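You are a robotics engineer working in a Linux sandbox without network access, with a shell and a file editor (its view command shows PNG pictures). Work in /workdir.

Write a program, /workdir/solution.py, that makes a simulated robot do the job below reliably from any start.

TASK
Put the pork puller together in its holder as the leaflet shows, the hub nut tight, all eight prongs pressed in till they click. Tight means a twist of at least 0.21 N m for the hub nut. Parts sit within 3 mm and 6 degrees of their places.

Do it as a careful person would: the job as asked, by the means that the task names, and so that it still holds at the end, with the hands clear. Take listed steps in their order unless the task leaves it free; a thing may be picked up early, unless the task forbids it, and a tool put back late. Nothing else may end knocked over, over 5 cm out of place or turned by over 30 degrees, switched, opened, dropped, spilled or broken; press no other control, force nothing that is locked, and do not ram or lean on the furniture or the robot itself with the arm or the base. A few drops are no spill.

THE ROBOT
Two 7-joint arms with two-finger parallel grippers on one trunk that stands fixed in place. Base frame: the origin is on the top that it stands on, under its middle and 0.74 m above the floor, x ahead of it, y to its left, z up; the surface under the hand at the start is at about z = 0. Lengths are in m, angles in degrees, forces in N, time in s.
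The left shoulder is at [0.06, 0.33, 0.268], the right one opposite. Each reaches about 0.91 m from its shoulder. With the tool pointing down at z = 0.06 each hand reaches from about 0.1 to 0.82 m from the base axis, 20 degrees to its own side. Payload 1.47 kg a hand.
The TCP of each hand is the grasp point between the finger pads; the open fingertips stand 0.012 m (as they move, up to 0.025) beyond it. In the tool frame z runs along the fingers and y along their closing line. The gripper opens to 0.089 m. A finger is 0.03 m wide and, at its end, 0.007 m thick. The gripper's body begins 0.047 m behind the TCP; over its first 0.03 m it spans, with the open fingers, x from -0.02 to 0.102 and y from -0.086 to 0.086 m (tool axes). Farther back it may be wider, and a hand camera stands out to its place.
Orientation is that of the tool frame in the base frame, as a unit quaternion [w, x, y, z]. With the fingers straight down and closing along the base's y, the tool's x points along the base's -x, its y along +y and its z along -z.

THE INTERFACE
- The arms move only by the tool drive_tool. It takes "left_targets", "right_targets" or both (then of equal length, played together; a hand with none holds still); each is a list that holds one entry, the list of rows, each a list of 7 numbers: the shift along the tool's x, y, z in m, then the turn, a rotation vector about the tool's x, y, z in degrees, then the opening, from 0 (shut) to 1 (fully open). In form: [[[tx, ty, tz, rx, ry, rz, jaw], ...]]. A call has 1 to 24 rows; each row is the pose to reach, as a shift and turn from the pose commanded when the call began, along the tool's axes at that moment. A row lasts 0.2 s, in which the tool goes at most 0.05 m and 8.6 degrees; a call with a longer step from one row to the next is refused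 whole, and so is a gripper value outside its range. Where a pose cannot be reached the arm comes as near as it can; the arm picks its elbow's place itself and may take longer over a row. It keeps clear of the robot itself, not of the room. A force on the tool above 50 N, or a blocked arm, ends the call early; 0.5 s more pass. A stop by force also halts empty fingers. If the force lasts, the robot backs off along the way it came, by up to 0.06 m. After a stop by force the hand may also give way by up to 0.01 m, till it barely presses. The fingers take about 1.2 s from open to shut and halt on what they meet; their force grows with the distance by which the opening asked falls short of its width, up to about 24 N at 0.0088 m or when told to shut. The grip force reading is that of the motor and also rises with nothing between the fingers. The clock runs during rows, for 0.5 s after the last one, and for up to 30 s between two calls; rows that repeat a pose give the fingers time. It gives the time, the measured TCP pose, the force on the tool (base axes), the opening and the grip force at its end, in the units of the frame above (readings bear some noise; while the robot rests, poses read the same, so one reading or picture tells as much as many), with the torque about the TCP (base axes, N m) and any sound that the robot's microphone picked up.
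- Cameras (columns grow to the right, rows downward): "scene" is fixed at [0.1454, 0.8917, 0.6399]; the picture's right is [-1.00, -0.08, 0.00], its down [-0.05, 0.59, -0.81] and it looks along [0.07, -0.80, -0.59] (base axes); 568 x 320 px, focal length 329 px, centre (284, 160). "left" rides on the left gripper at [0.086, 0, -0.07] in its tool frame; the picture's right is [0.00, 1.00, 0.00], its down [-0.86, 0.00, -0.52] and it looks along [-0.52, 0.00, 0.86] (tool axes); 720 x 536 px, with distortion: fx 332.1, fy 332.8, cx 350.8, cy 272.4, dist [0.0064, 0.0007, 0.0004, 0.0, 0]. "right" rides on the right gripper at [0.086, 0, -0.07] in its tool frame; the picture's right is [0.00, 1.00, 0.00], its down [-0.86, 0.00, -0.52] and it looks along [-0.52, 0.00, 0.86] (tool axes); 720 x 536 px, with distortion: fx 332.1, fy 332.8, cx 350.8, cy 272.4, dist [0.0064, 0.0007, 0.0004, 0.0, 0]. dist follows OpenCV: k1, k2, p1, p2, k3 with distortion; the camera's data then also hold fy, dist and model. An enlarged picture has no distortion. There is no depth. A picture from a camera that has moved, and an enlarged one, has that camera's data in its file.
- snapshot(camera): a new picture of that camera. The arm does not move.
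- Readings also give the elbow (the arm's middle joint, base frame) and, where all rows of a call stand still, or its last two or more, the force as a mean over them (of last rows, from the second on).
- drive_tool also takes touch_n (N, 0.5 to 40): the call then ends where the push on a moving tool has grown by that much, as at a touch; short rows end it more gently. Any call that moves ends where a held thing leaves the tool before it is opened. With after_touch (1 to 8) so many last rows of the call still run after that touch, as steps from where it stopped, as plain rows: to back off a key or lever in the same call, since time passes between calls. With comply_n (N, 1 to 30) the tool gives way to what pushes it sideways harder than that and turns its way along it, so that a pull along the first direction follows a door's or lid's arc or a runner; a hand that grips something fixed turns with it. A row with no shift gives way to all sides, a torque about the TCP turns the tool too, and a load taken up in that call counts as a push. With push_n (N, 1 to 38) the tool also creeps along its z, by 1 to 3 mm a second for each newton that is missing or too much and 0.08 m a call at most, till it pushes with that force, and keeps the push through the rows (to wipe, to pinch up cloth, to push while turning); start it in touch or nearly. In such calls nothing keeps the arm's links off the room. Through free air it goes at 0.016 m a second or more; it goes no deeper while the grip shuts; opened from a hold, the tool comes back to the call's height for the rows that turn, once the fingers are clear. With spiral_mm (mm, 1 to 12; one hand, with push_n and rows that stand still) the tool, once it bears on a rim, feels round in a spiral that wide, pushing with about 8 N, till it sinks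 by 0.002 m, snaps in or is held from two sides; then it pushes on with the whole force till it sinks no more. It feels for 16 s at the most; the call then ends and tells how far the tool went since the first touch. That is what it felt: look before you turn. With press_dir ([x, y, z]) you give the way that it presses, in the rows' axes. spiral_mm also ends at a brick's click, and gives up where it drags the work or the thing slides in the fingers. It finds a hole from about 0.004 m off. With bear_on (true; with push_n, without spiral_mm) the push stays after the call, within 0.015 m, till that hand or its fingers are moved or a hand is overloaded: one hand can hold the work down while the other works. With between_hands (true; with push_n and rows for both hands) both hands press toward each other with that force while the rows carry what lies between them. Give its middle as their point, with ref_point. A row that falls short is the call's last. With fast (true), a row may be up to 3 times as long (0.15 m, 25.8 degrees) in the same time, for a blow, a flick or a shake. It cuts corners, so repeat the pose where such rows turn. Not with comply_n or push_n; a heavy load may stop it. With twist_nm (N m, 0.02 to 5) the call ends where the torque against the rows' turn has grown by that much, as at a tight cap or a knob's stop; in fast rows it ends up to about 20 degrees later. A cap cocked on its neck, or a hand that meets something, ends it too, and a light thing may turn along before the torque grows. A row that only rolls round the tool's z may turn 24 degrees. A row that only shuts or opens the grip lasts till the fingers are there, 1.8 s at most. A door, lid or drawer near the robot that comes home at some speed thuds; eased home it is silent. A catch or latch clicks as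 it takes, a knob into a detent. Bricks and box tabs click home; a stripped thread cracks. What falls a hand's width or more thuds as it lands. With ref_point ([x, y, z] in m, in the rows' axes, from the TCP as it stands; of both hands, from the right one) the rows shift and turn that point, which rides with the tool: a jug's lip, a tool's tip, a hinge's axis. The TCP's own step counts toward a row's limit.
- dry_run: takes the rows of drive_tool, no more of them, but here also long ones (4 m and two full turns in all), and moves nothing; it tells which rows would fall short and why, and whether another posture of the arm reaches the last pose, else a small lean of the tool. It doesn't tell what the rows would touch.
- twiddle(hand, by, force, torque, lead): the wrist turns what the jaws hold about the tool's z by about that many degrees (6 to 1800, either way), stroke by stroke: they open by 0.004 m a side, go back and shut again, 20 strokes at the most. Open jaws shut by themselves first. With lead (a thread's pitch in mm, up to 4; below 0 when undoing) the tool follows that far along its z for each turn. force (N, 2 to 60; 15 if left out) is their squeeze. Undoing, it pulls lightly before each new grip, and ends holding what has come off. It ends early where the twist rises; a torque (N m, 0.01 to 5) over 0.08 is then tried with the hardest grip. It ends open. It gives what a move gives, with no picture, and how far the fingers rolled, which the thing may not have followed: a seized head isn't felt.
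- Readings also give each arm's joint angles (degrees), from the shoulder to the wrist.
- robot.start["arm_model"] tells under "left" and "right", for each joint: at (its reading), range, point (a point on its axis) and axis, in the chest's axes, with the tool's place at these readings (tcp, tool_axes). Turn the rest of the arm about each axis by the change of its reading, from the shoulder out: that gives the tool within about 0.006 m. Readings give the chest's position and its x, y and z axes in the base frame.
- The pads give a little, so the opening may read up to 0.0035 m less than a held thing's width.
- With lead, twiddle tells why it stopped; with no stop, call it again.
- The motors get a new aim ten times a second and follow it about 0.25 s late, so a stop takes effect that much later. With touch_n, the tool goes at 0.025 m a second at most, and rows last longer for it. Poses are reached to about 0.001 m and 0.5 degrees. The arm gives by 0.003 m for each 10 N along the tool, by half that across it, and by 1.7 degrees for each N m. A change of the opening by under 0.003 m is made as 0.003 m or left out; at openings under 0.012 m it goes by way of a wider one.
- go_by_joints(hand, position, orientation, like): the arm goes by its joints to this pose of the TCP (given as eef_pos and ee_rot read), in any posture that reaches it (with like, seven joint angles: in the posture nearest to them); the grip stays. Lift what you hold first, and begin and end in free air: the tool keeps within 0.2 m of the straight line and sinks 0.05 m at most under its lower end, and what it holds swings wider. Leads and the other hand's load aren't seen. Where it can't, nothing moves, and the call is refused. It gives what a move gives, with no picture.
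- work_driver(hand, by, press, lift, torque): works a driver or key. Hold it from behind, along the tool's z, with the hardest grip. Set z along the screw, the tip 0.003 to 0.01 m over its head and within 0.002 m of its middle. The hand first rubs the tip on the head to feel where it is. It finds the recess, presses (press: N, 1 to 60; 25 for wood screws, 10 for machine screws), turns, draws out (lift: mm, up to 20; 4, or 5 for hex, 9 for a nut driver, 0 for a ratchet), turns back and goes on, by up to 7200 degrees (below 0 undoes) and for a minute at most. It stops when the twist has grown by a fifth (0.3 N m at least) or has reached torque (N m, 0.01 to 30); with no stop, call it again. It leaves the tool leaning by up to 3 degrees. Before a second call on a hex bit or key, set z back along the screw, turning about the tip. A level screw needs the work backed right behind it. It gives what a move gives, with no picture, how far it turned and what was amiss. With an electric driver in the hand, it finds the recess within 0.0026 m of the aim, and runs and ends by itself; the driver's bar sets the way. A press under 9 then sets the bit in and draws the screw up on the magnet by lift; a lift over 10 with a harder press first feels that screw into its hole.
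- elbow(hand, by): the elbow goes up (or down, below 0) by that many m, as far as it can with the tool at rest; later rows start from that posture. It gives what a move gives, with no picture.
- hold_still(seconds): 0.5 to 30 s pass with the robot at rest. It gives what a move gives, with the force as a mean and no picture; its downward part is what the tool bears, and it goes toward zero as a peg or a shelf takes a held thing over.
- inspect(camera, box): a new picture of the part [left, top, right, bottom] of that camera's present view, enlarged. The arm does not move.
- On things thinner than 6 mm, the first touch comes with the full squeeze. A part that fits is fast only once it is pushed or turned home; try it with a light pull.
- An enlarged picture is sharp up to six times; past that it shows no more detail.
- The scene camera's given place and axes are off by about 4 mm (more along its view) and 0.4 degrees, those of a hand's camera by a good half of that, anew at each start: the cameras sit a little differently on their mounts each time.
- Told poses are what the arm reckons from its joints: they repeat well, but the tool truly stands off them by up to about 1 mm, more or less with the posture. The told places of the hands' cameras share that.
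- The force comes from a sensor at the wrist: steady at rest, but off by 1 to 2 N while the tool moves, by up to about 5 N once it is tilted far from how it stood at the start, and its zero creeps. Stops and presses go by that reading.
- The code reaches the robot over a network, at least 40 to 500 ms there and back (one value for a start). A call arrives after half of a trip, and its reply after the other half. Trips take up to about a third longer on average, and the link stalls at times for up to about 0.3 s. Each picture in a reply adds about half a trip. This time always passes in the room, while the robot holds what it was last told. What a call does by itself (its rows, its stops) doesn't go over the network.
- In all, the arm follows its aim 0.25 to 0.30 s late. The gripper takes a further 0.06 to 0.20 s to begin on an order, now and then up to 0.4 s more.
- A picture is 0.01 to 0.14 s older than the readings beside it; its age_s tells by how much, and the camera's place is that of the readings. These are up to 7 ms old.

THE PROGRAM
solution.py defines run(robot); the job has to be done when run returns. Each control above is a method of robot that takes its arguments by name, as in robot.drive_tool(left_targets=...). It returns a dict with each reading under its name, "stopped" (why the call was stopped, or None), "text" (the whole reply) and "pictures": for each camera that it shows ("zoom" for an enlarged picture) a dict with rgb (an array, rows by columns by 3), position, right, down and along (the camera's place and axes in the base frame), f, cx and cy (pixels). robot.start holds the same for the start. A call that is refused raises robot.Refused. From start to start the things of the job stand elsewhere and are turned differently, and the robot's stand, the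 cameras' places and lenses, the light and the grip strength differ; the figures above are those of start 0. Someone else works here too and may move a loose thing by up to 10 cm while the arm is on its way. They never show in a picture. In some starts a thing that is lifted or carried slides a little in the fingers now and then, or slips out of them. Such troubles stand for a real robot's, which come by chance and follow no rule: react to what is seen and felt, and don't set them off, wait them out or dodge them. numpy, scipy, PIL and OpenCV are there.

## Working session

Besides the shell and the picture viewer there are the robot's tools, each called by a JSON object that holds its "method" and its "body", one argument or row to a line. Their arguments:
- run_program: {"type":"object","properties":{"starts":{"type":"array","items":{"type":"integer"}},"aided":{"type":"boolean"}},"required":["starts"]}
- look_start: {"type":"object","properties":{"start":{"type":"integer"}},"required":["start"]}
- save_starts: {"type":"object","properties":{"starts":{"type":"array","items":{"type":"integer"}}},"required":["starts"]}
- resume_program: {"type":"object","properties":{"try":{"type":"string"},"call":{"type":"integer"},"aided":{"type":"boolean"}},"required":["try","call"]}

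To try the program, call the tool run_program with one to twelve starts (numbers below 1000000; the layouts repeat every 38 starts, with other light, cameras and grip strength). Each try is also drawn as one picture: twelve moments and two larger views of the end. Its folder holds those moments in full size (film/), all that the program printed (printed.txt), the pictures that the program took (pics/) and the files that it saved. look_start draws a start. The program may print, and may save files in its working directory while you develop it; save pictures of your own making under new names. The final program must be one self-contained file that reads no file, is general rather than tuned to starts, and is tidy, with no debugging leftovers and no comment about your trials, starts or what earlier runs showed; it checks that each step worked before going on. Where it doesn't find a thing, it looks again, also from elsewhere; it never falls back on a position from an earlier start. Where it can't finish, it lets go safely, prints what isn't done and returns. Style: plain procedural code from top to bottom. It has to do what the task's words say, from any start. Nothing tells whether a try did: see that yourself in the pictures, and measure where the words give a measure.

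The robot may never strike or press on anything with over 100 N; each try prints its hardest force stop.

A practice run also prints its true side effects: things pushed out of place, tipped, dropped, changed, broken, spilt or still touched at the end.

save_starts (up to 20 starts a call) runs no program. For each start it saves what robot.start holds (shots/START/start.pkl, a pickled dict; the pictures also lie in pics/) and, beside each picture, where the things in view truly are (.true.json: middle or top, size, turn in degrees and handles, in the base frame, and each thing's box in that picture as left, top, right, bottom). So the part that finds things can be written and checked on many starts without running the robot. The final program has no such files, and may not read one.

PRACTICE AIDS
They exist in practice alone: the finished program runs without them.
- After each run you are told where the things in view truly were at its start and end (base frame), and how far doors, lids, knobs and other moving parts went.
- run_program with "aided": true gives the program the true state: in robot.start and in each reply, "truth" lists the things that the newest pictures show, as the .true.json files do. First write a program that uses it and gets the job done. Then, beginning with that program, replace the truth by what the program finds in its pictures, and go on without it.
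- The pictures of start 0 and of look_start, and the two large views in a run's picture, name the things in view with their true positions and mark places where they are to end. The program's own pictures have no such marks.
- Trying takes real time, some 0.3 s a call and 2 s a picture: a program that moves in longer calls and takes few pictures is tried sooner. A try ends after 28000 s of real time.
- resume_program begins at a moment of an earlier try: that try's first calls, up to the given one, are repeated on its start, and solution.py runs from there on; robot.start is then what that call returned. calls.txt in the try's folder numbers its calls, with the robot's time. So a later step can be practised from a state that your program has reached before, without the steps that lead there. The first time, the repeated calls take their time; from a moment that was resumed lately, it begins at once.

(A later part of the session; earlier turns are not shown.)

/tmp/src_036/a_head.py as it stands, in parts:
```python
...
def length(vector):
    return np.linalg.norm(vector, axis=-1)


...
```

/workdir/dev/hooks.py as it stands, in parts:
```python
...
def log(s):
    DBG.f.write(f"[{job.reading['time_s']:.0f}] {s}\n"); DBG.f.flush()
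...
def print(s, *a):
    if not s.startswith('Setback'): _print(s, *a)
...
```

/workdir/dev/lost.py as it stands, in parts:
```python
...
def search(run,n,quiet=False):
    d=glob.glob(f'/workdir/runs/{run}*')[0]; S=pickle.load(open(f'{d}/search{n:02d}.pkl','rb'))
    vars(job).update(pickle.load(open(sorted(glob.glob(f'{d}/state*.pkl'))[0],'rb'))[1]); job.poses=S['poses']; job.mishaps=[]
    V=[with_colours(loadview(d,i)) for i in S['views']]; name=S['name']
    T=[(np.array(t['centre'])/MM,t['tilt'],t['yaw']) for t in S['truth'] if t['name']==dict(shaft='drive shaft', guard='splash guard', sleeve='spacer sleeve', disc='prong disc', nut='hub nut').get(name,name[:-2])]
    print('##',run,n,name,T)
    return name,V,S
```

```bash
cd /workdir; cat > dev/ctx.sh <<'EOF'
#!/bin/sh
# usage: ctx.sh RUN_START T0 T1 [all]
f=runs/$1/log.txt
awk -v a=$2 -v b=$3 -v all=$4 '{t=substr($1,2,length($1)-2)+0; if (t>=a && t<=b && (all=="all" || ($2!="." && $2!~/^fit#/))) print}' $f | cut -c1-230
EOF
sh dev/ctx.sh 037_start153 1195 1245 all; echo ------; sh dev/ctx.sh 037_start166 715 760 all
```

```text
[1195]       . l n11 (270.4 -33.6 369.8 y-60.2 t179.9) err [ 0.41  0.09 -0.2 ] [ 0.1  -0.06 -0.16] F[-0.4  0.1 -0.2] o88.7 J[ 43 -11  15 105   2  85  -2] 
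[1195] search19 short prong 4 round [379.45  99.6    5.64] views [129, 130, 131] truth [(array([ 495., -265.,    6.]), 90, 140.0), (array([369., 125.,   6.]), 90, 20.0)]
[1195]    lead 0.78 (375.0 101.9 17.1 y105.0 t105.0) axis [-0.25  0.93 -0.26]
[1195]    lead 0.75 (360.1 145.3 6.0 y115.2 t90.0) axis [ 0.43 -0.9   0.  ]
[1195]    lead 0.74 (380.7 93.4 6.0 y-72.0 t90.0) axis [-0.31  0.95  0.  ]
[1195]    lead 0.64 (361.0 158.1 17.1 y-75.0 t105.0) axis [ 0.25 -0.93 -0.26]
[1195]    lead 0.62 (372.7 113.4 6.0 y-72.0 t90.0) axis [-0.31  0.95  0.  ]
[1195]    lead 0.61 (369.0 138.1 17.1 y-75.0 t105.0) axis [ 0.25 -0.93 -0.26]
[1195]    lead 0.58 (368.0 128.0 0.0 y0.0 t0.0) axis [0. 0. 1.]
[1195]    lead 0.50 (377.8 147.9 6.0 y86.4 t90.0) axis [-0.06 -1.    0.  ]
[1195]    stray (379.1 99.1 5.6 y-160.1 t90.0) mid [369.53 125.45   5.64] axis [-0.34  0.94  0.  ] q [0.64 0.68 0.65]
[1195]    stray (379.1 99.1 5.7 y19.9 t90.0) mid [369.54 125.44   5.66] axis [-0.34  0.94  0.  ] q [0.61 0.67 0.66]
[1195]    stray (361.3 148.0 5.6 y-160.0 t90.0) mid [370.91 121.66   5.65] axis [ 0.34 -0.94  0.  ] q [0.44 0.39 0.47]
[1195]    stray (379.1 99.1 5.6 y-160.1 t90.0) mid [369.53 125.45   5.64] axis [-0.34  0.94 -0.  ] q [0.63 0.68 0.66]
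[1195]    stray (361.3 148.0 5.7 y-160.0 t90.0) mid [370.91 121.68   5.68] axis [ 0.34 -0.94  0.  ] q [0.44 0.4  0.47]
[1195]    stray (361.3 148.0 5.6 y-160.0 t90.0) mid [370.92 121.65   5.64] axis [ 0.34 -0.94  0.  ] q [0.45 0.39 0.48]
[1195]    truth found short prong 4: mine-true [ 0.53  0.45 -0.36] yaw -160.1/20.0 tilt 90.0/90
[1195] no plan of 0
[1195] plan short prong 4 aside cost 36.2 left w12 o32 lean 135 at 19 tilt 45 no 0 of 95
[1208] travel left to [0.39 0.06 0.09] top 0.341 slack 5.0
[1211]       . l n10 (392.9 60.4 84.2 y-70.2 t134.9) err [-0.05 -0.43 -0.34] [ 0.11 -0.04 -0.2 ] F[ 1.2 -0.2 -0.6] o32.5 J[ 41  37   8  93 -19  93 -13] 
[1211]    fit#196 v132 short prong 4 (378.9 99.4 6.0 y111.2 t90.1) moved [-0.17  0.26  0.37] q0.69
[1211]    fit#197 v132 short prong 4 (361.0 148.9 6.0 y-70.5 t90.2) moved [ 1.15 -3.14  0.07] q0.57
[1212]       . l n1 (392.6 61.6 84.6 y-70.0 t135.0) err [-0.18  0.5  -0.31] [0.03 0.09 0.13] F[ 1.1 -0.4 -2. ] o32.5 J[ 41  36   8  93 -19  93 -13] 
[1213]       . l n1 (392.8 61.4 84.6 y-70.1 t135.1) err [ 0.02  0.3  -0.31] [-0.07  0.03  0.01] F[ 1.  -0.3 -1.2] o32.5 J[ 41  36   8  93 -19  93 -13] 
[1217]       . l n3 (378.4 100.9 30.9 y-70.1 t135.0) err [ 0.08 -0.09  0.42] [0.05 0.12 0.06] F[ 1.2 -0.5 -1.1] o32.5 J[ 39  36   7 105 -20  82 -12] 
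[1217]    fit#198 v133 short prong 4 (379.7 97.3 6.3 y111.0 t90.7) moved [ 0.75 -2.07  0.26] q0.62
[1217]    fit#199 v133 short prong 4 (360.4 146.9 5.3 y111.4 t89.0) moved [ 0.98 -2.65 -0.22] q0.62
[1219]       . l n1 (377.9 98.6 30.6 y-68.6 t135.7) err [-1.04 -0.58 -0.12] [ 0.14 -0.21 -0.08] F[ 1.1 -0.2 -1.2] o32.5 J[ 38  35   7 105 -19  82 -11] 
[1220]       . l n1 (378.6 99.4 30.6 y-68.6 t135.7) err [-0.34  0.22 -0.12] [ 0.14 -0.21 -0.08] F[ 1.2 -0.4 -1. ] o32.5 J[ 38  36   7 105 -20  82 -11] 
[1222]    truth gripped short prong 4: mine-true [ 0.21 -1.72 -0.09] yaw 111.0/20.0 tilt 90.7/90
[1223]       . l n1 (378.2 100.3 42.1 y-69.8 t135.3) err [-0.12 -0.69 -0.38] [-0.28 -0.06  0.35] F[ 1.1 -0.5 -1.3] o12.0 J[ 39  34   7 105 -20  83 -12] 
[1226]       . l n2 (392.9 60.8 84.9 y-70.0 t134.9) err [ 0.12 -0.3  -0.01] [0.12 0.15 0.24] F[ 1.2 -0.5 -1.5] o12.0 J[ 41  36   8  93 -19  93 -13] 
[1226]    fit#200 v134 short prong 4 (392.6 59.2 61.2 y136.7 t90.5) moved [-0.97  0.18  0.66] q0.50
[1226]    fit#201 v134 short prong 4 (393.4 59.2 54.4 y-75.5 t87.8) moved [-0.08  0.15 -0.17] q0.10
[1226]    fit#202 v134 short prong 4 (394.2 56.8 40.5 y131.8 t90.6) moved [ 0.7  -2.18 -0.04] q0.04
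[1226]    fit#203 v134 short prong 4 (391.8 60.9 26.4 y-75.3 t87.7) moved [-1.77  1.89 -0.18] q0.08
[1226]    fit#204 v134 short prong 4 (390.3 64.2 57.9 y-70.2 t43.5) moved [-2.29  2.52  3.72] q0.22
[1226]    fit#205 v134 short prong 4 (390.6 63.6 58.6 y-70.2 t51.5) moved [-2.21  2.46  3.71] q0.27
[1226]    fit#206 v134 short prong 4 (390.7 63.2 58.7 y-70.3 t52.0) moved [-2.26  2.6   3.14] q0.26
[1226]    fit#207 v134 short prong 4 (392.3 60.8 56.6 y-70.3 t58.7) moved [-0.83  0.71  0.33] q0.28
[1226]    fit#208 v134 short prong 4 (391.6 61.9 59.5 y-70.4 t64.7) moved [-1.67  2.17  2.41] q0.25
[1226]    fit#209 v134 short prong 4 (392.3 60.5 60.2 y-70.8 t76.8) moved [-1.05  1.08  2.34] q0.30
[1226]    fit#210 v134 short prong 4 (392.8 58.8 59.0 y-70.8 t75.5) moved [-0.64 -0.37  0.22] q0.38
[1226]    fit#211 v134 short prong 4 (392.1 60.1 60.4 y-72.8 t85.6) moved [-1.41  1.03  0.74] q0.33
[1226]    fit#212 v134 short prong 4 (392.6 59.5 61.1 y143.6 t90.3) moved [-0.92  0.5   0.56] q0.47
[1226]    fit#213 v134 short prong 4 (392.4 59.5 61.9 y113.4 t94.0) moved [-1.16  0.45  0.47] q0.44
[1226]    fit#214 v134 short prong 4 (392.6 58.3 61.4 y111.5 t99.9) moved [-0.92 -0.92 -0.9 ] q0.46
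[1226]    fit#215 v134 short prong 4 (392.3 59.5 64.0 y111.0 t106.1) moved [-1.1   0.09  0.83] q0.27
[1226]    fit#216 v134 short prong 4 (392.0 58.7 63.8 y110.7 t113.8) moved [-1.25 -0.97 -0.19] q0.17
[1226]    fit#217 v134 short prong 4 (392.5 60.2 64.1 y110.7 t117.4) moved [-0.68  0.12 -0.73] q0.15
[1226]    fit#218 v134 short prong 4 (391.7 61.3 64.4 y110.6 t122.1) moved [-1.27  0.82 -1.17] q0.13
[1226]    fit#219 v134 short prong 4 (391.8 61.7 64.5 y110.5 t129.6) moved [-0.99  0.66 -1.72] q0.10
[1226]    fit#220 v134 short prong 4 (391.4 62.3 64.7 y110.5 t136.2) moved [-1.23  0.7  -2.12] q0.12
[1226]    slide [-0.55  0.85  0.51] [-0.05  0.77  0.  ] q0.50
[1226] aside short prong 4 to (371.3 -54.4 7.7 y-23.8 t90.0) axis [-0.4  -0.91 -0.  ] no 9 lift 2.1
[1226] travel left to [ 0.37 -0.06  0.08] top 0.085 slack 5.0
[1234]       . l n24 (371.6 -50.6 81.6 y58.3 t137.3) err [-0.02 -0.26  0.03] [-0.5  -0.05 -0.33] F[ 2.  -0.3  0.5] o12.0 J[ 27  16  10 129  63  44  46] 
[1235]       . l n1 (370.0 -55.0 81.8 y66.0 t134.3) err [-0.03  0.05  0.36] [-0.04  0.2  -0.12] F[ 2.3 -0.3  0.4] o12.0 J[ 26  17  11 128  66  45  48] 
[1238]       . l n2 (369.8 -54.5 31.9 y65.9 t134.6) err [-0.23  0.55  0.46] [ 0.15 -0.1  -0.1 ] F[2.2 0.3 0.3] o12.0 J[ 26  25  11 127  71  41  41] 
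[1240]       . l n2 (369.6 -54.2 82.0 y66.0 t134.8) err [-0.32  0.57  0.33] [ 0.26 -0.06  0.02] F[ 2.2 -0.3  0.5] o32.0 J[ 26  17  11 129  66  44  48] 
[1240] plan short prong 4 seat cost 52.0 left w12 o32 lean 60 at 40 tilt 30 no 0 of 24
[1240] travel left to [ 0.34 -0.13  0.1 ] top 0.096 slack 3.2
[1245]       . l n11 (338.6 -129.7 96.3 y66.3 t150.1) err [0.23 0.12 0.57] [-0.18 -0.16  0.07] F[-1.2  0.2 -1.2] o32.0 J[ 72  37  -5  86 -18  77 140] 
[1245]    fit#221 v135 short prong 4 (369.9 -53.7 5.6 y21.9 t89.7) moved [-1.4   0.66 -0.08] q0.64
[1245]    fit#222 v135 short prong 4 (344.0 -102.9 5.8 y23.0 t90.3) moved [0.14 0.37 0.01] q0.44
------
[724] travel left to [0.23 0.23 0.24] top 0.360 slack 5.0
[727]       . l n14 (226.2 224.8 236.7 y59.0 t163.6) err [ 0.14  0.22 -0.14] [-0.25  0.12 -0.01] F[-0.4  0.1 -0.1] o31.9 J[ -7 -59  14 157  26  91  55] 
[727]    fit#174 v71 short prong 2 (217.5 210.0 143.1 y-114.6 t89.7) moved [ 0.34  0.06 -0.21] q0.71
[727]    fit#175 v71 short prong 2 (244.3 254.5 143.5 y-113.8 t90.3) moved [-2.05 -3.48  0.15] q0.39
[729]       . l n1 (226.5 224.5 237.1 y58.9 t164.5) err [0.19 0.01 0.47] [ 0.27  0.16 -0.16] F[-0.3 -0.3 -0.2] o31.9 J[ -7 -60  15 157  26  91  56] 
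[733]       . l n3 (217.8 209.7 166.9 y58.9 t164.3) err [ 0.1  -0.54 -0.09] [-0.13 -0.06 -0.1 ] F[-0.3 -0.1 -0.3] o31.9 J[ -3 -61  21 168  33  80  56] 
[733]    fit#176 v72 short prong 2 (217.5 210.2 143.0 y-116.0 t89.6) moved [ 0.02  0.28 -0.04] q0.69
[733]    fit#177 v72 short prong 2 (244.5 255.0 143.6 y-115.7 t90.4) moved [-1.89 -3.26  0.13] q0.39
[736]    truth gripped short prong 2: mine-true [ 1.38 -2.03  0.22] yaw -116.0/-31.0 tilt 89.6/90
[737]       . l n1 (217.5 210.2 179.4 y58.9 t164.3) err [-0.2  -0.04  0.41] [-0.13 -0.06 -0.1 ] F[-0.1 -0.2 -0.4] o8.9 J[ -4 -62  20 166  32  82  56] 
[740]       . l n2 (226.2 224.1 236.3 y59.4 t164.6) err [-0.11 -0.39 -0.33] [0.36 0.12 0.36] F[-0.4 -0.1 -0.3] o8.9 J[ -8 -60  15 157  26  91  56] 
[740]    fit#178 v73 short prong 2 (227.0 224.4 212.6 y-86.6 t89.3) moved [ 0.64 -0.21  0.01] q0.52
[740]    fit#179 v73 short prong 2 (225.0 222.2 206.6 y-107.8 t88.1) moved [-1.38 -2.43 -0.07] q0.34
[740]    fit#180 v73 short prong 2 (225.1 221.8 192.6 y-88.1 t89.3) moved [-1.25 -2.76  0.01] q0.07
[740]    fit#181 v73 short prong 2 (224.9 222.5 178.6 y-82.3 t89.4) moved [-1.46 -2.13  0.02] q0.08
[740]    fit#182 v73 short prong 2 (226.4 225.9 216.6 y58.9 t137.0) moved [-0.71  0.08  0.58] q0.18
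[740]    fit#183 v73 short prong 2 (227.8 225.0 215.8 y58.8 t131.1) moved [ 0.84 -0.56  0.08] q0.23
[740]    fit#184 v73 short prong 2 (227.8 225.1 215.3 y58.7 t125.0) moved [ 0.98 -0.23  0.  ] q0.21
[740]    fit#185 v73 short prong 2 (227.6 225.1 214.9 y58.5 t118.4) moved [ 0.9   0.01 -0.01] q0.26
[740]    fit#186 v73 short prong 2 (227.4 225.0 214.5 y58.2 t112.2) moved [ 0.87  0.14 -0.03] q0.33
[740]    fit#187 v73 short prong 2 (227.6 225.2 214.2 y57.9 t106.9) moved [1.16 0.43 0.15] q0.31
[740]    fit#188 v73 short prong 2 (227.2 224.7 213.5 y56.8 t99.9) moved [ 0.83  0.08 -0.1 ] q0.36
[740]    fit#189 v73 short prong 2 (226.4 223.4 213.1 y47.3 t92.1) moved [ 0.02 -1.17 -0.02] q0.44
[740]    fit#190 v73 short prong 2 (227.0 224.4 212.7 y-85.4 t89.4) moved [ 0.66 -0.16  0.09] q0.52
[740]    fit#191 v73 short prong 2 (227.0 224.2 211.9 y-115.9 t84.6) moved [ 0.65 -0.4  -0.29] q0.46
[740]    fit#192 v73 short prong 2 (227.6 225.2 211.7 y-117.6 t81.5) moved [1.2  0.51 0.06] q0.34
[740]    fit#193 v73 short prong 2 (226.6 224.4 211.3 y-119.3 t71.7) moved [ 0.16 -0.36  0.05] q0.20
[740]    fit#194 v73 short prong 2 (226.6 224.8 211.2 y-119.7 t65.2) moved [ 0.04 -0.14  0.49] q0.20
[740]    fit#195 v73 short prong 2 (227.0 225.0 210.0 y-119.9 t56.5) moved [ 0.36 -0.17 -0.31] q0.53
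[740]    fit#196 v73 short prong 2 (226.8 225.1 209.9 y-120.0 t55.8) moved [ 0.   -0.25 -0.02] q0.54
[740]    fit#197 v73 short prong 2 (227.1 224.6 210.4 y-120.2 t45.1) moved [ 0.11 -1.05  0.8 ] q0.15
[740]    fit#198 v73 short prong 2 (227.8 225.6 210.1 y-120.2 t40.0) moved [ 0.69 -0.35  0.92] q0.19
[740]    slide [0.01 0.63 0.15] [ 0.31 -0.08  0.  ] q0.52
[740] aside short prong 2 to (219.8 480.6 7.2 y-46.0 t90.0) axis [ 0.72  0.69 -0.  ] no 23 lift 1.6
[740] travel left to [0.22 0.48 0.08] top 0.235 slack 0.2
[748]       . l n24 (219.2 480.8 170.7 y43.8 t164.2) err [-0.29 -0.42 -0.19] [ 0.23 -0.21  0.3 ] F[-0.1 -0.1 -0.2] o8.9 J[-25 -35 -16 155  -8  75   8] 
[749]       . l n3 (218.7 480.1 80.6 y43.3 t163.7) err [-0.37 -0.72 -0.29] [-0.05  0.27 -0.3 ] F[-0.4 -0.2  0.1] o8.9 J[-24 -22 -20 163  -9  55   7] 
[752]       . l n2 (219.5 480.4 30.8 y43.3 t164.1) err [ 0.43 -0.42 -0.09] [ 0.12 -0.15 -0.28] F[ 0.  -0.2  0.2] o8.9 J[-23 -11 -21 165  -6  41   4] 
[755]       . l n2 (219.2 480.2 81.2 y43.2 t164.2) err [-0.09 -0.41  0.35] [ 0.17 -0.05 -0.2 ] F[-0.1  0.   0. ] o31.9 J[-25 -23 -20 163  -9  54   7] 
[755] plan short prong 2 seat cost 53.2 left w12 o32 lean -72 at 41 tilt 18 no 0 of 4
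[755] travel left to [0.27 0.53 0.1 ] top 0.100 slack 5.0
[757]       . l n2 (268.9 528.0 99.4 y43.9 t161.5) err [ 0.48  0.63 -0.5 ] [-0.45  0.31 -0.02] F[-0.1  0.2  0. ] o31.9 J[-22  -8 -21 147  -3  59   3] 
[757]    fit#199 v74 short prong 2 (219.8 479.2 5.7 y33.1 t90.0) moved [-0.06 -1.32  0.04] q0.72
[757]    fit#200 v74 short prong 2 (256.9 515.4 5.9 y-135.2 t90.1) moved [-3.02 -2.88  0.22] q0.40
[759]       . l n1 (268.5 526.3 99.9 y44.3 t162.2) err [ 0.26  0.11 -0.01] [ 0.01 -0.28  0.21] F[-0.3 -0.2  0.2] o31.9 J[-22  -9 -21 147  -3  58   3] 
```

```bash
cd /workdir; cat > dev/grips.py <<'EOF'
import sys,glob,re
for f in sorted(glob.glob(f'runs/{sys.argv[1]}*/log.txt')):
    L=open(f).read().split('\n')
    for i,l in enumerate(L):
        m=re.match(r'\[(\d+)\] plan (\w+ prong) \d (\w+) cost (\S+) (\w+) w(\d+) o(\d+) lean (\S+) at (\S+) tilt (\d+)',l)
        if not m or abs(int(m[8]))<44: continue
        if len(sys.argv)>2 and not re.search(sys.argv[2],l): continue
        out='?'; os=[]; g=''; last=None; lastfit=''; z=None; sl=[]; down=None; gripped=False
        for k in L[i+1:]:
            if ' plan ' in k: out='(aside ok)'; break
            if 'SETBACK' in k: out=k.split('SETBACK')[1].replace('the ','')[:45]+'@'+k[1:k.index(']')]; break
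            if 'OUTCOME' in k: out='OK'; break
            if 'truth gripped' in k: g=re.search(r'\[([^\[]*)\] yaw',k)[1]; gripped=True; down=last
            mm=re.search(r'\. \w n\d+ \((\S+) (\S+) (\S+) .* o(\S+) J',k)
            if mm:
                last=mm[3]
                if gripped and float(mm[4])<20 and (not os or abs(float(mm[4])-os[-1])>0.25): os.append(float(mm[4]))
                if not gripped: down=last
            mm=re.search(r'slide \[([^\]]*)\] \[([^\]]*)\] q(\S+)',k)
            if mm: sl.append(f"{float(mm[2].split()[1]):.0f}")
        print(f[14:17],m[1],m[2][:5],m[3],'lean',m[8],'at',m[9],'tilt',m[10],'z',down,'o',os[:5],'err',' '.join(g.split()),'sw',','.join(sl[:3]),'|',out)
EOF
python3 dev/grips.py 037 'short prong . seat' | sort -k6,6 -k8,8
```

```text
153 1240 short seat lean 60 at 40 tilt 30 z 96.2 o [] err  sw  |  fingers did not close on short prong 4@1259Traceback (most recent call last):
  File "/workdir/dev/grips.py", line 6, in <module>
    if not m or abs(int(m[8]))<44: continue
                    ~~~^^^^^^
ValueError: invalid literal for int() with base 10: 'nan'
```

```bash
cd /workdir; sed -i "s/if not m or abs(int(m\[8\]))<44: continue/if not m or m[8]=='nan' or abs(int(m[8]))<44: continue/" dev/grips.py; python3 dev/grips.py 037 'short prong . seat' | sort -k6,6 -k8,8; sh dev/ctx.sh 037_start153 1245 1262 all
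```

```text
155 887 short seat lean -72 at 41 tilt 18 z 100.2 o [] err  sw  |  fingers did not close on short prong 2@916
155 920 short seat lean -72 at 41 tilt 18 z 30.8 o [10.8] err -0.92 -0.98 -0.1 sw -0,-0 |  short prong 2 slipped out of fingers@963
158 1112 short seat lean -72 at 41 tilt 18 z 30.9 o [11.2, 0.0] err 1.35 1.7 -0.47 sw -0 |  short prong 3 slipped out of fingers@1143
158 924 short seat lean -72 at 41 tilt 18 z 31.1 o [11.2] err 0.48 -0.7 -0.06 sw -0,-0 | OK
161 1280 short seat lean -72 at 41 tilt 18 z 30.7 o [11.2] err 0.08 1.62 -0.2 sw -0,0 |  short prong 4 slipped out of fingers@1318
161 595 short seat lean -72 at 41 tilt 18 z 100.2 o [] err  sw  |  fingers did not close on short prong 1@615
161 750 short seat lean -72 at 41 tilt 18 z 31.4 o [10.9] err 0.03 1.51 -0.05 sw -0 |  short prong 1 cannot be put in as it is held@782
161 953 short seat lean -72 at 41 tilt 18 z 30.4 o [11.2, 10.9, 11.2, 10.9] err 0.51 0.69 -0.23 sw 0,20 |  short prong 2 slipped out of fingers@986
166 1056 short seat lean -72 at 41 tilt 18 z 100.2 o [] err  sw  |  fingers did not close on short prong 4@1082
166 1085 short seat lean -72 at 41 tilt 18 z 30.1 o [10.8, 0.0] err 1.69 -3.06 -0.55 sw 0,-0 |  short prong 4 slipped out of fingers@1120
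166 1248 short seat lean -72 at 41 tilt 18 z 30.9 o [11.5] err 1.73 -2.4 -0.51 sw 0 |  short prong 4 cannot be put in as it is held@1280
166 594 short seat lean -72 at 41 tilt 18 z 30.5 o [12.0] err 0.74 -3.23 -0.46 sw -0,-0 | OK
166 755 short seat lean -72 at 41 tilt 18 z 100.0 o [] err  sw  |  fingers did not close on short prong 2@771
166 774 short seat lean -72 at 41 tilt 18 z 31.1 o [11.5, 11.2] err 0.37 -3. -0.14 sw -0,0 | OK
172 559 short seat lean -72 at 41 tilt 18 z 30.7 o [10.8] err 0.35 -0.2 -0.18 sw 0,0 | OK
179 1242 short seat lean -72 at 41 tilt 18 z 99.7 o [] err  sw  |  fingers did not close on short prong 4@1271
179 697 short seat lean -72 at 41 tilt 18 z 31.4 o [12.0, 0.0] err 0.18 3.24 -0.07 sw 0 |  short prong 2 slipped out of fingers@726
179 806 short seat lean -72 at 41 tilt 18 z 31.3 o [12.0, 11.5] err -0.23 2.36 -0.04 sw 5,-0 |  short prong 2 slipped out of fingers@845
182 1028 short seat lean -72 at 41 tilt 18 z 30.6 o [11.2, 10.8] err 0.29 1.5 -0.34 sw -0,-0 | OK
182 1238 short seat lean -72 at 41 tilt 18 z 30.7 o [0.0, 18.8] err -0.57 1.84 -0.38 sw  |  short prong 4 slipped out of fingers@1266
182 1296 short seat lean -72 at 41 tilt 18 z 30.6 o [11.2, 0.0] err 0.43 0.84 -0.36 sw 35 |  short prong 4 slipped out of fingers@1328
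182 550 short seat lean -72 at 41 tilt 18 z 100.0 o [] err  sw  |  fingers did not close on short prong 1@576
182 773 short seat lean -72 at 41 tilt 18 z 30.9 o [10.8, 0.0] err -1.06 0.83 -0.19 sw -0,0 |  short prong 2 slipped out of fingers@810
182 999 short seat lean -72 at 41 tilt 18 z 100.3 o [] err  sw  |  fingers did not close on short prong 3@1025
186 575 short seat lean -72 at 41 tilt 18 z 31.2 o [11.2, 10.9] err -0.59 -1.23 -0.21 sw -0,0 | OK
179 1274 short seat lean -84 at 42 tilt 6 z 29.2 o [12.0, 12.5] err 0.07 0.64 0.4 sw -0,0 | OK
182 588 short seat lean -84 at 42 tilt 5 z 28.9 o [12.4] err 0.79 0.72 -0.32 sw 0,0 | OK
179 1183 short seat lean 45 at 37 tilt 44 z 87.9 o [] err  sw  |  short prong 4 is not where it was@1197
179 967 short seat lean 45 at 37 tilt 45 z 31.5 o [11.3, 10.8, 10.3] err 0.33 -0.66 -0.35 sw 0,0 | OK
161 618 short seat lean 60 at 27 tilt 30 z 31.6 o [12.5, 12.0, 12.5] err 0.64 1.36 -0.57 sw 0,-5,0 |  short prong 1 does not go in@747
153 1240 short seat lean 60 at 40 tilt 30 z 96.2 o [] err  sw  |  fingers did not close on short prong 4@1259
158 828 short seat lean 60 at 40 tilt 30 z 95.2 o [] err  sw  |  fingers did not close on short prong 2@855
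166 1224 short seat lean 60 at 40 tilt 30 z 95.9 o [] err  sw  |  fingers did not close on short prong 4@1245
166 586 short seat lean 60 at 40 tilt 30 z 95.2 o [] err  sw  |  short prong 1 needs another grip@590
179 1142 short seat lean 60 at 40 tilt 30 z 95.5 o [] err  sw  |  fingers did not close on short prong 4@1170
182 1180 short seat lean 60 at 40 tilt 30 z 96.3 o [] err  sw  |  fingers did not close on short prong 4@1201
182 1204 short seat lean 60 at 40 tilt 30 z 95.8 o [] err  sw  |  short prong 4 is not where it was@1207
186 704 short seat lean 60 at 40 tilt 30 z 95.7 o [] err  sw  |  fingers did not close on short prong 2@738
186 741 short seat lean 60 at 40 tilt 30 z 96.4 o [] err  sw  |  fingers did not close on short prong 2@767
186 770 short seat lean 60 at 40 tilt 29 z 96.6 o [] err  sw  |  short prong 2 is not where it was@775
186 814 short seat lean 60 at 40 tilt 30 z 95.5 o [] err  sw  |  fingers did not close on short prong 2@846
[1245]       . l n11 (338.6 -129.7 96.3 y66.3 t150.1) err [0.23 0.12 0.57] [-0.18 -0.16  0.07] F[-1.2  0.2 -1.2] o32.0 J[ 72  37  -5  86 -18  77 140] 
[1245]    fit#221 v135 short prong 4 (369.9 -53.7 5.6 y21.9 t89.7) moved [-1.4   0.66 -0.08] q0.64
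[1245]    fit#222 v135 short prong 4 (344.0 -102.9 5.8 y23.0 t90.3) moved [0.14 0.37 0.01] q0.44
[1246]       . l n1 (334.1 -127.3 96.1 y62.2 t150.6) err [0.33 0.19 0.21] [-0.21  0.24  0.09] F[-1.5  0.3 -1.4] o32.0 J[ 72  35  -5  90 -19  75 138] 
[1250]       . l n3 (345.3 -100.1 31.1 y62.1 t150.1) err [-0.36 -0.15 -0.83] [ 0.16 -0.09  0.02] F[-1.6  0.3 -1. ] o32.0 J[ 72  38  -7  97 -20  64 139] 
[1250]    fit#223 v136 short prong 4 (370.2 -54.1 5.3 y44.2 t89.3) moved [ 0.28 -0.42 -0.21] q0.59
[1250]    fit#224 v136 short prong 4 (344.9 -102.8 6.0 y44.3 t90.7) moved [ 0.71  0.9  -0.06] q0.40
[1252]       . l n1 (346.3 -100.4 32.5 y62.2 t150.6) err [ 0.22 -0.18  0.4 ] [0.17 0.04 0.03] F[-1.5  0.3 -1.3] o32.0 J[ 72  38  -7  97 -20  64 139] 
[1256]       . l n1 (346.3 -99.8 44.3 y62.1 t150.6) err [0.6  0.17 0.37] [-0.28  0.2  -0.03] F[-1.4  0.3 -1.4] o32.0 J[ 72  36  -7  98 -20  65 138] 
[1259]       . l n2 (333.2 -127.7 96.2 y62.2 t150.2) err [-0.57 -0.21  0.31] [-0.03 -0.2  -0.03] F[-1.3  0.5 -1.3] o32.0 J[ 74  35  -7  90 -19  75 138] 
[1259] SETBACK the fingers did not close on the short prong 4
[1259] OUTCOME short prong 4 GAVE UP
[1259] === long prong 1 state20 call 590
[1259] plan long prong 1 seat cost 5.7 left w12 o32 lean -0 at 30 tilt 0 no 0 of 220
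[1259] travel left to [ 0.18 -0.06  0.14] top 0.156 slack 3.6
```

```bash
cd /workdir; sh dev/ctx.sh 037_start153 1540 1660 all | grep -v 'fit#' | grep -v ' lead ' | grep -v ' stray ' | cut -c1-200 | head -70
```

```text
[1542]       . l n11 (208.3 19.5 86.4 y-59.3 t134.9) err [ 0.44  0.93 -0.14] [ 0.04  0.16 -0.22] F[ 2.1 -0.8 -1. ] o18.7 J[ 60  25   2 111   1  88   3] 
[1543]       . l n1 (205.7 19.1 86.5 y-58.9 t135.1) err [-0.76  0.37 -0.28] [-0.22 -0.03 -0.04] F[ 2.2 -0.7 -1.1] o18.7 J[ 60  25   2 111   2  88   3] 
[1544]       . l n1 (205.8 19.1 86.5 y-58.9 t135.1) err [-0.66  0.37 -0.28] [-0.22 -0.03 -0.04] F[ 2.1 -0.6 -1. ] o18.7 J[ 60  25   2 111   2  88   3] 
[1546]       . l n1 (206.6 18.1 87.0 y-58.5 t134.7) err [ 0.14 -0.63  0.22] [ 0.23 -0.04  0.07] F[ 1.9 -1.1 -1.4] o18.7 J[ 60  25   2 110   2  88   3] 
[1546]       . l n1 (206.7 18.5 86.6 y-58.6 t134.8) err [ 0.24 -0.23 -0.18] [0.14 0.01 0.11] F[ 2.2 -0.8 -1.2] o18.7 J[ 60  25   2 111   2  88   3] 
[1550]       . l n3 (184.7 55.6 32.8 y-58.6 t134.8) err [0.06 0.48 0.44] [0.14 0.01 0.11] F[ 2.2 -1.  -1.3] o18.7 J[ 60  25   3 122   2  77   3] 
[1552]       . l n1 (186.0 54.1 32.8 y-58.6 t134.8) err [ 0.45  0.49 -0.  ] [ 0.1  -0.01 -0.  ] F[ 2.2 -0.8 -1. ] o18.7 J[ 60  26   3 121   2  77   3] 
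[1553]       . l n1 (185.1 53.4 32.6 y-58.6 t134.8) err [-0.45 -0.21 -0.2 ] [ 0.1  -0.01 -0.  ] F[ 2.4 -0.6 -1. ] o18.7 J[ 60  26   3 121   2  77   3] 
[1554]       . l n1 (185.2 53.5 32.6 y-58.6 t134.8) err [-0.35 -0.11 -0.2 ] [ 0.1  -0.01 -0.  ] F[ 2.4 -0.7 -1. ] o18.7 J[ 60  26   3 121   2  77   3] 
[1555]    truth gripped long prong 3: mine-true [-0.57 -0.46  0.33] yaw -65.3/-149.0 tilt 89.8/90
[1556]       . l n1 (185.0 55.5 44.8 y-58.6 t134.8) err [0.36 0.38 0.44] [0.14 0.01 0.11] F[ 2.  -0.9 -2. ] o12.5 J[ 59  24   3 122   2  78   3] 
[1559]       . l n2 (206.4 19.2 87.0 y-58.6 t134.8) err [-0.06  0.47  0.22] [0.14 0.01 0.11] F[ 2.1 -0.7 -2.2] o12.5 J[ 59  25   3 111   1  88   4] 
[1559]    slide [0.67 0.55 0.09] [-0.08  0.21  0.  ] q0.29
[1559] aside long prong 3 to (319.7 433.3 5.6 y-148.7 t90.0) axis [ 0.52 -0.85  0.  ] no 12 lift 0.0
[1559] travel left to [0.34 0.4  0.08] top 0.263 slack 5.0
[1568]       . l n24 (360.8 281.9 261.6 y66.5 t147.7) err [ 0.4   0.32 -1.67] [-0.33 -0.27 -0.11] F[ 1.2 -0.5 -0.6] o12.0 J[ 20 -28 -27 138  18  78  58] 
[1571]       . l n13 (339.1 401.2 82.9 y121.4 t134.7) err [ 0.32  0.32 -0.37] [-0.25  0.28 -0.14] F[-0.5  0.5 -0.6] o12.0 J[ 18 -20 -63 162  39  43  47] 
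[1576]       . l n2 (339.3 400.3 33.8 y120.8 t134.8) err [ 0.52 -0.58  0.53] [ 0.03 -0.05 -0.24] F[-0.8  0.6  0. ] o12.0 J[-28   2 -12 158  64  51  22] STOP
[1578]       . l n2 (337.8 400.0 83.9 y120.8 t134.9) err [-1.5 -0.3  0.1] [ 0.11 -0.01  0.09] F[-0.8  0.4 -0.1] o18.7 J[-29 -10 -13 161  54  54  35] 
[1578] travel left to [0.36 0.63 0.37] top 0.370 slack 5.0
[1586]       . l n20 (356.6 628.8 369.8 y45.2 t179.7) err [-0.37  1.77 -0.2 ] [-0.19  0.17  0.18] F[-0.4 -0.2 -0.7] o18.7 J[-31 -10 -11 105  -2  85   2] 
[1586] plan long prong 3 seat cost 54.1 right w12 o32 lean 45 at 35 tilt 45 no 4 of 20
[1588] travel right to [0.37 0.35 0.09] top 0.362 slack -27.6
[1595]       . r n24 (635.4 -106.1 198.4 y52.3 t153.2) err [ 0.93 -1.29 -0.76] [-0.25 -0.21 -0.36] F[ 2.  -1.  -2.7] o32.5 J[-10  23  28 100  16  46 -49] 
[1599]    ! stopped in row 16 (right hand): the force on the tool passed its limit at 57 N (the readings are from after the stop); the commanded pose is now the measured one
[1599]       . r n16 (441.4 309.3 156.2 y112.9 t133.0) err [ 72.33 -42.37  70.66] [ 1.88  0.66 -8.95] F[-1.2  1.6  5.3] o32.5 J[ 20  56  47  76   7  37 -73] STOP
[1599] SETBACK the right hand did not get where it was sent
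[1602]       . r n2 (447.0 305.0 207.9 y112.2 t133.7) err [ 5.6 -4.3 -8.3] [-0.63 -0.15 -0.55] F[ 3.2 -2.3 -3.4] o32.5 J[ 20  52  47  73   7  42 -70] 
[1602] === long prong 3 state29 call 763
[1602] travel right to [ 0.36 -0.63  0.37] top 0.370 slack -30.0
[1610]       . r n24 (587.8 -408.8 312.4 y9.0 t164.0) err [ 0.07  0.88 -0.65] [-0.06  0.32 -0.05] F[ 0.8 -0.4 -2.2] o32.5 J[-29   3  15 102  13  66 -28] 
[1613]       . r n13 (357.2 -626.4 369.9 y-45.2 t179.8) err [ 0.22  0.58 -0.1 ] [ 0.06 -0.15 -0.18] F[-0.2 -0.3 -0.7] o32.5 J[-44 -11   0 105   0  85   0] 
[1613] plan long prong 3 seat cost 45.3 left w12 o32 lean -72 at 39 tilt 18 no 0 of 20
[1615] travel left to [0.35 0.38 0.1 ] top 0.351 slack 5.0
[1618]    ! stopped in row 13 (left hand): the force on the tool passed its limit at 75 N (the readings are from after the stop); the commanded pose is now the measured one
[1618]       . l n14 (386.5 424.9 185.9 y-34.5 t169.8) err [33.05 47.66 86.  ] [-3.51 -9.27 23.03] F[ 0.8 -1.   1.8] o32.8 J[-10 -20   0 144 -11  59 -39] STOP
[1618] SETBACK the left hand did not get where it was sent
[1622]       . l n2 (386.0 424.3 244.2 y-35.0 t168.0) err [-0.5 -0.6 -1.7] [ 1.63  0.74 -0.66] F[ 0.1 -0.4 -1.1] o32.0 J[-10 -23   1 137 -11  70 -40] 
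[1622] === long prong 3 state30 call 770
[1622] plan long prong 3 seat cost 52.2 left w12 o32 lean 60 at 38 tilt 30 no 0 of 20
[1622] travel left to [0.36 0.36 0.1 ] top 0.239 slack 2.0
[1627]    ! stopped in row 15 (left hand): the force on the tool passed its limit at 59 N (the readings are from after the stop); the commanded pose is now the measured one
[1627]       . l n24 (384.4 389.7 188.9 y42.2 t160.8) err [23.21 25.15 93.17] [-20.22  20.96 -71.91] F[-0.4 -0.2 -1.7] o31.5 J[-19 -21  18 144 -13  61  48] STOP
[1627] SETBACK the left hand did not get where it was sent
[1630]       . l n2 (385.6 389.2 250.3 y42.7 t160.6) err [ 1.2 -0.5  1.4] [0.16 0.21 0.54] F[-0.3 -0.5 -1.2] o32.0 J[-18 -25  17 137 -11  72  45] 
[1630] === long prong 3 state31 call 774
[1630] plan long prong 3 seat cost 63.3 left w12 o32 lean -72 at 39 tilt 18 no 0 of 20
[1630] travel left to [0.35 0.38 0.1 ] top 0.239 slack 5.0
[1635]    ! stopped in row 10 (left hand): the force on the tool passed its limit at 60 N (the readings are from after the stop); the commanded pose is now the measured one
[1635]       . l n14 (389.3 387.5 196.3 y-10.5 t168.7) err [35.85 10.26 96.4 ] [ -0.23 -19.8   45.7 ] F[-1.5  0.7 -1. ] o32.0 J[ -8 -25   5 147 -10  57  -9] STOP
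[1635] SETBACK the left hand did not get where it was sent
[1635] OUTCOME long prong 3 GAVE UP
[1635] === long prong 4 state32 call 777
[1635] travel left to [0.36 0.63 0.37] top 0.370 slack 5.0
[1638]       . l n9 (362.2 623.1 375.4 y44.8 t178.4) err [ 5.23 -3.93  5.4 ] [ 1.11  1.21 -0.18] F[-0.2 -0.3 -0.8] o32.0 J[-27 -10 -13 103  -4  86   3] 
[1639] travel left to [0.36 0.63 0.37] top 0.370 slack 5.0
[1640]       . l n1 (357.3 627.5 371.1 y44.5 t179.9) err [0.33 0.47 1.1 ] [-0.11 -0.04 -0.48] F[-0.6 -0.3 -0.5] o32.0 J[-28 -11 -14 104  -2  85   1] 
[1641] plan long prong 4 seat cost 5.9 right w12 o32 lean 10 at 33 tilt 10 no 0 of 127
[1641] travel right to [ 0.21 -0.2   0.14] top 0.358 slack 5.0
[1646]       . r n19 (212.1 -200.3 142.0 y41.5 t170.0) err [-0.45 -0.59 -0.38] [-0.1  -0.09  0.15] F[-0.1 -1.   1.1] o32.5 J[  9 -49  31 164  22  71 -21] 
[1649]       . r n1 (212.7 -199.0 142.0 y41.4 t169.9) err [-0.03  0.2  -0.38] [ 0.03  0.19 -0.  ] F[-0.7 -0.9  0.8] o32.5 J[ 38 -42   2 165   1  67  -1] 
[1653]       . r n3 (213.2 -199.1 72.5 y41.4 t169.7) err [0.47 0.1  0.12] [-0.12  0.25  0.  ] F[-0.4 -0.8  0.9] o32.5 J[ 38 -30   2 171   1  49  -2] 
[1655]    truth gripped long prong 4: mine-true [-0.28  0.78 -0.  ] yaw -78.6/-78.0 tilt 0.0/0
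[1657]       . r n1 (212.9 -199.2 112.3 y41.4 t170.1) err [ 0.17 -0.   -0.08] [ 0.11 -0.03  0.  ] F[-0.7 -0.9  0.2] o12.5 J[ 38 -39   2 169   1  60  -2] 
[1659]       . r n1 (212.4 -199.2 142.4 y41.4 t170.2) err [-0.33 -0.    0.02] [ 0.25 -0.09 -0.  ] F[-0.5 -0.9  0. ] o12.5 J[ 38 -43   2 165   1  67  -2] 
[1659]    slide [-0.16 -0.32 -0.42] [ 0.17 -0.28  0.  ] q0.66
[1659] travel right to [0.27 0.1  0.24] top 0.236 slack 5.0
```

```bash
cd /workdir; sh dev/ctx.sh 037_start182 1960 2060 all | grep -v 'fit#' | grep -v ' lead ' | grep -v ' stray ' | cut -c1-200 | head -40
```

```text
[1961]       . r n2 (275.8 -107.7 338.7 y45.6 t179.9) err [ 0.1 -0.9 -0.3] [0. 0. 0.] F[ 0.3 -0.3 -0.4] o12.0 J[ 10 -37  24 128  14  86 -16] 
[1961] === long prong 3 state29 call 973
[1965] travel right to [ 0.25 -0.22  0.37] top 0.370 slack 5.0
[1967]       . r n7 (250.7 -220.1 369.9 y30.0 t148.7) err [ 0.17 -0.1  -0.1 ] [ 0.34 -0.15  0.16] F[ 0.2 -0.4 -0.3] o88.8 J[  9 -81   6 153  16  78 -17] 
[1967] travel right to [ 0.48 -0.33  0.37] top 0.370 slack 5.0
[1970]       . r n9 (480.7 -330.8 370.0 y-0.1 t179.6) err [ 0.7 -0.8  0. ] [ 0.11  0.34 -0.11] F[ 0.3 -0.3 -0.3] o88.8 J[-12 -10  10 104   2  86  -1] 
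[1970] travel right to [ 0.42 -0.12  0.37] top 0.370 slack 5.0
[1972]       . r n6 (423.1 -119.0 369.4 y30.1 t179.7) err [-0.63  1.   -0.6 ] [-0.05 -0.25  0.13] F[ 0.4 -0.3 -0.2] o88.8 J[  2 -12  24 105   4  85  -4] 
[1972] search26 long prong 3 round [ 283.01 -146.48    0.  ] views [195, 196, 197] truth [(array([ 425., -109.,    6.]), 90, -150.0), (array([ 139., -313.,    6.]), 90, 48.0)]
[1972] travel right to [ 0.42 -0.12  0.37] top 0.370 slack 5.0
[1980]       . r n1 (424.4 -120.1 369.4 y30.0 t179.6) err [ 0.67 -0.1  -0.6 ] [-0.02 -0.36  0.02] F[ 0.3 -0.5 -0.2] o88.8 J[  1 -12  24 105   4  85  -4] 
[1980] travel right to [0.27 0.03 0.37] top 0.370 slack 5.0
[1983]       . r n6 (269.4 33.6 370.5 y60.0 t179.5) err [-0.6  -0.13  0.5 ] [-0.13  0.45  0.  ] F[ 0.4 -0.3 -0.2] o88.8 J[ 16 -14  37 104   8  86  -7] 
[1984] travel right to [ 0.25 -0.22  0.37] top 0.370 slack 5.0
[1987]       . r n9 (250.8 -220.1 369.5 y30.0 t148.9) err [ 0.27 -0.1  -0.5 ] [0.28 0.1  0.14] F[ 0.2 -0.5 -0.6] o88.8 J[  9 -80   6 153  15  77 -16] 
[1987] search27 long prong 3 round [405.7  -75.22   5.64] views [198, 199, 200] truth [(array([ 425., -109.,    6.]), 90, -150.0), (array([ 139., -313.,    6.]), 90, 48.0)]
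[1987]    truth found long prong 3: mine-true [-0.34 -0.14 -0.36] yaw -150.5/-150.0 tilt 90.0/90
[1987] travel right to [ 0.36 -0.63  0.37] top 0.370 slack 5.0
[1998]       . r n16 (356.0 -626.5 371.2 y-45.0 t179.7) err [-0.98  0.48  1.2 ] [-0.19 -0.17 -0.03] F[ 0.2 -0.3 -0.4] o88.8 J[-29 -11 -13 105  -2  85   2] 
[2000] plan long prong 3 seat cost 62.6 left w12 o32 lean -72 at 59 tilt 18 no 0 of 8
[2002] travel left to [ 0.45 -0.15  0.1 ] top 0.364 slack -21.4
[2008]       . l n24 (527.8 -26.6 223.1 y-45.6 t164.3) err [-0.17  0.34 -1.05] [ 0.11  0.28 -0.17] F[-1.2  0.3 -0.1] o32.4 J[ 24  42  24  58 -16  98   0] 
[2012]       . l n7 (447.0 -149.9 98.5 y-60.4 t162.2) err [-0.57 -0.34 -1.4 ] [-0.1  -0.24  0.09] F[-1.3  0.5 -0.1] o32.4 J[ 38  57  27  54 -23  91   1] 
[2013]       . l n1 (448.5 -149.6 99.5 y-60.3 t162.3) err [ 0.36 -0.43 -0.52] [-0.17 -0.18  0.11] F[-1.2  0.3  0. ] o32.4 J[ 39  57  27  53 -23  91   1] 
[2014]       . l n1 (448.6 -149.7 99.5 y-60.3 t161.8) err [ 0.46 -0.53 -0.52] [0.11 0.31 0.16] F[-1.2  0.4  0. ] o32.4 J[ 39  58  27  52 -23  92   0] 
[2015]       . l n1 (448.0 -149.6 100.7 y-60.3 t161.8) err [-0.14 -0.43  0.68] [0.11 0.31 0.16] F[-1.2  0.3  0.2] o32.4 J[ 39  57  27  52 -23  92   0] 
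[2016]       . l n1 (447.8 -149.0 99.8 y-60.8 t162.2) err [-0.34  0.17 -0.22] [-0.12 -0.17 -0.41] F[-1.3  0.5  0.2] o32.4 J[ 38  56  27  54 -23  91   0] 
[2019]       . l n3 (439.0 -132.7 30.9 y-60.4 t162.2) err [-0.02  0.33 -0.06] [-0.09 -0.23 -0.  ] F[-1.4  0.6  0.2] o32.4 J[ 35  56  26  67 -24  79   3] 
[2021]    truth gripped long prong 3: mine-true [ 0.68  0.1  -0.08] yaw -61.2/-150.0 tilt 90.0/90
[2022]       . l n1 (439.0 -132.3 43.3 y-60.4 t162.2) err [-0.02  0.73  0.34] [-0.13 -0.08  0.02] F[-1.5  0.6 -0.6] o12.0 J[ 35  55  26  67 -23  80   2] 
[2025]       . l n2 (448.8 -149.5 99.2 y-60.4 t161.9) err [ 0.66 -0.33 -0.82] [0.04 0.22 0.05] F[-1.3  0.2 -0.5] o12.0 J[ 39  57  26  52 -22  91   0] 
[2025]    slide [ 1.39 -0.16 -2.09] [-0.07 38.75 -0.14] q0.60
[2025] aside long prong 3 to (405.9 -75.3 5.9 y-61.2 t90.0) axis [ 0.5  -0.87 -0.  ] no None lift 5.5
[2025] travel left to [ 0.45 -0.15  0.07] top 0.095 slack 2.0
[2030]       . l n6 (447.5 -148.2 95.7 y-60.4 t156.2) err [ 0.52 -0.67 21.29] [-28.52 -16.11  -0.08] F[-1.4  1.6  0.9] o12.0 J[ 48  72  21  23 -22 108  -3] 
[2031] travel left to [ 0.45 -0.15  0.07] top 0.091 slack 2.0
[2032]       . l n5 (447.2 -148.3 96.0 y-60.2 t156.1) err [ 0.22 -0.77 21.59] [-28.3  -16.24  -0.09] F[-1.5  0.3 -0.1] o12.0 J[ 48  72  21  23 -22 109  -3] 
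[2033] travel left to [ 0.45 -0.15  0.07] top 0.092 slack 2.0
[2034]       . l n5 (447.2 -148.3 96.0 y-60.2 t156.1) err [ 0.22 -0.77 21.59] [-28.3  -16.24  -0.09] F[-1.4  0.3 -0.2] o12.0 J[ 48  72  21  23 -22 109  -3] 
[2036] SETBACK the left hand did not get where it was sent
```

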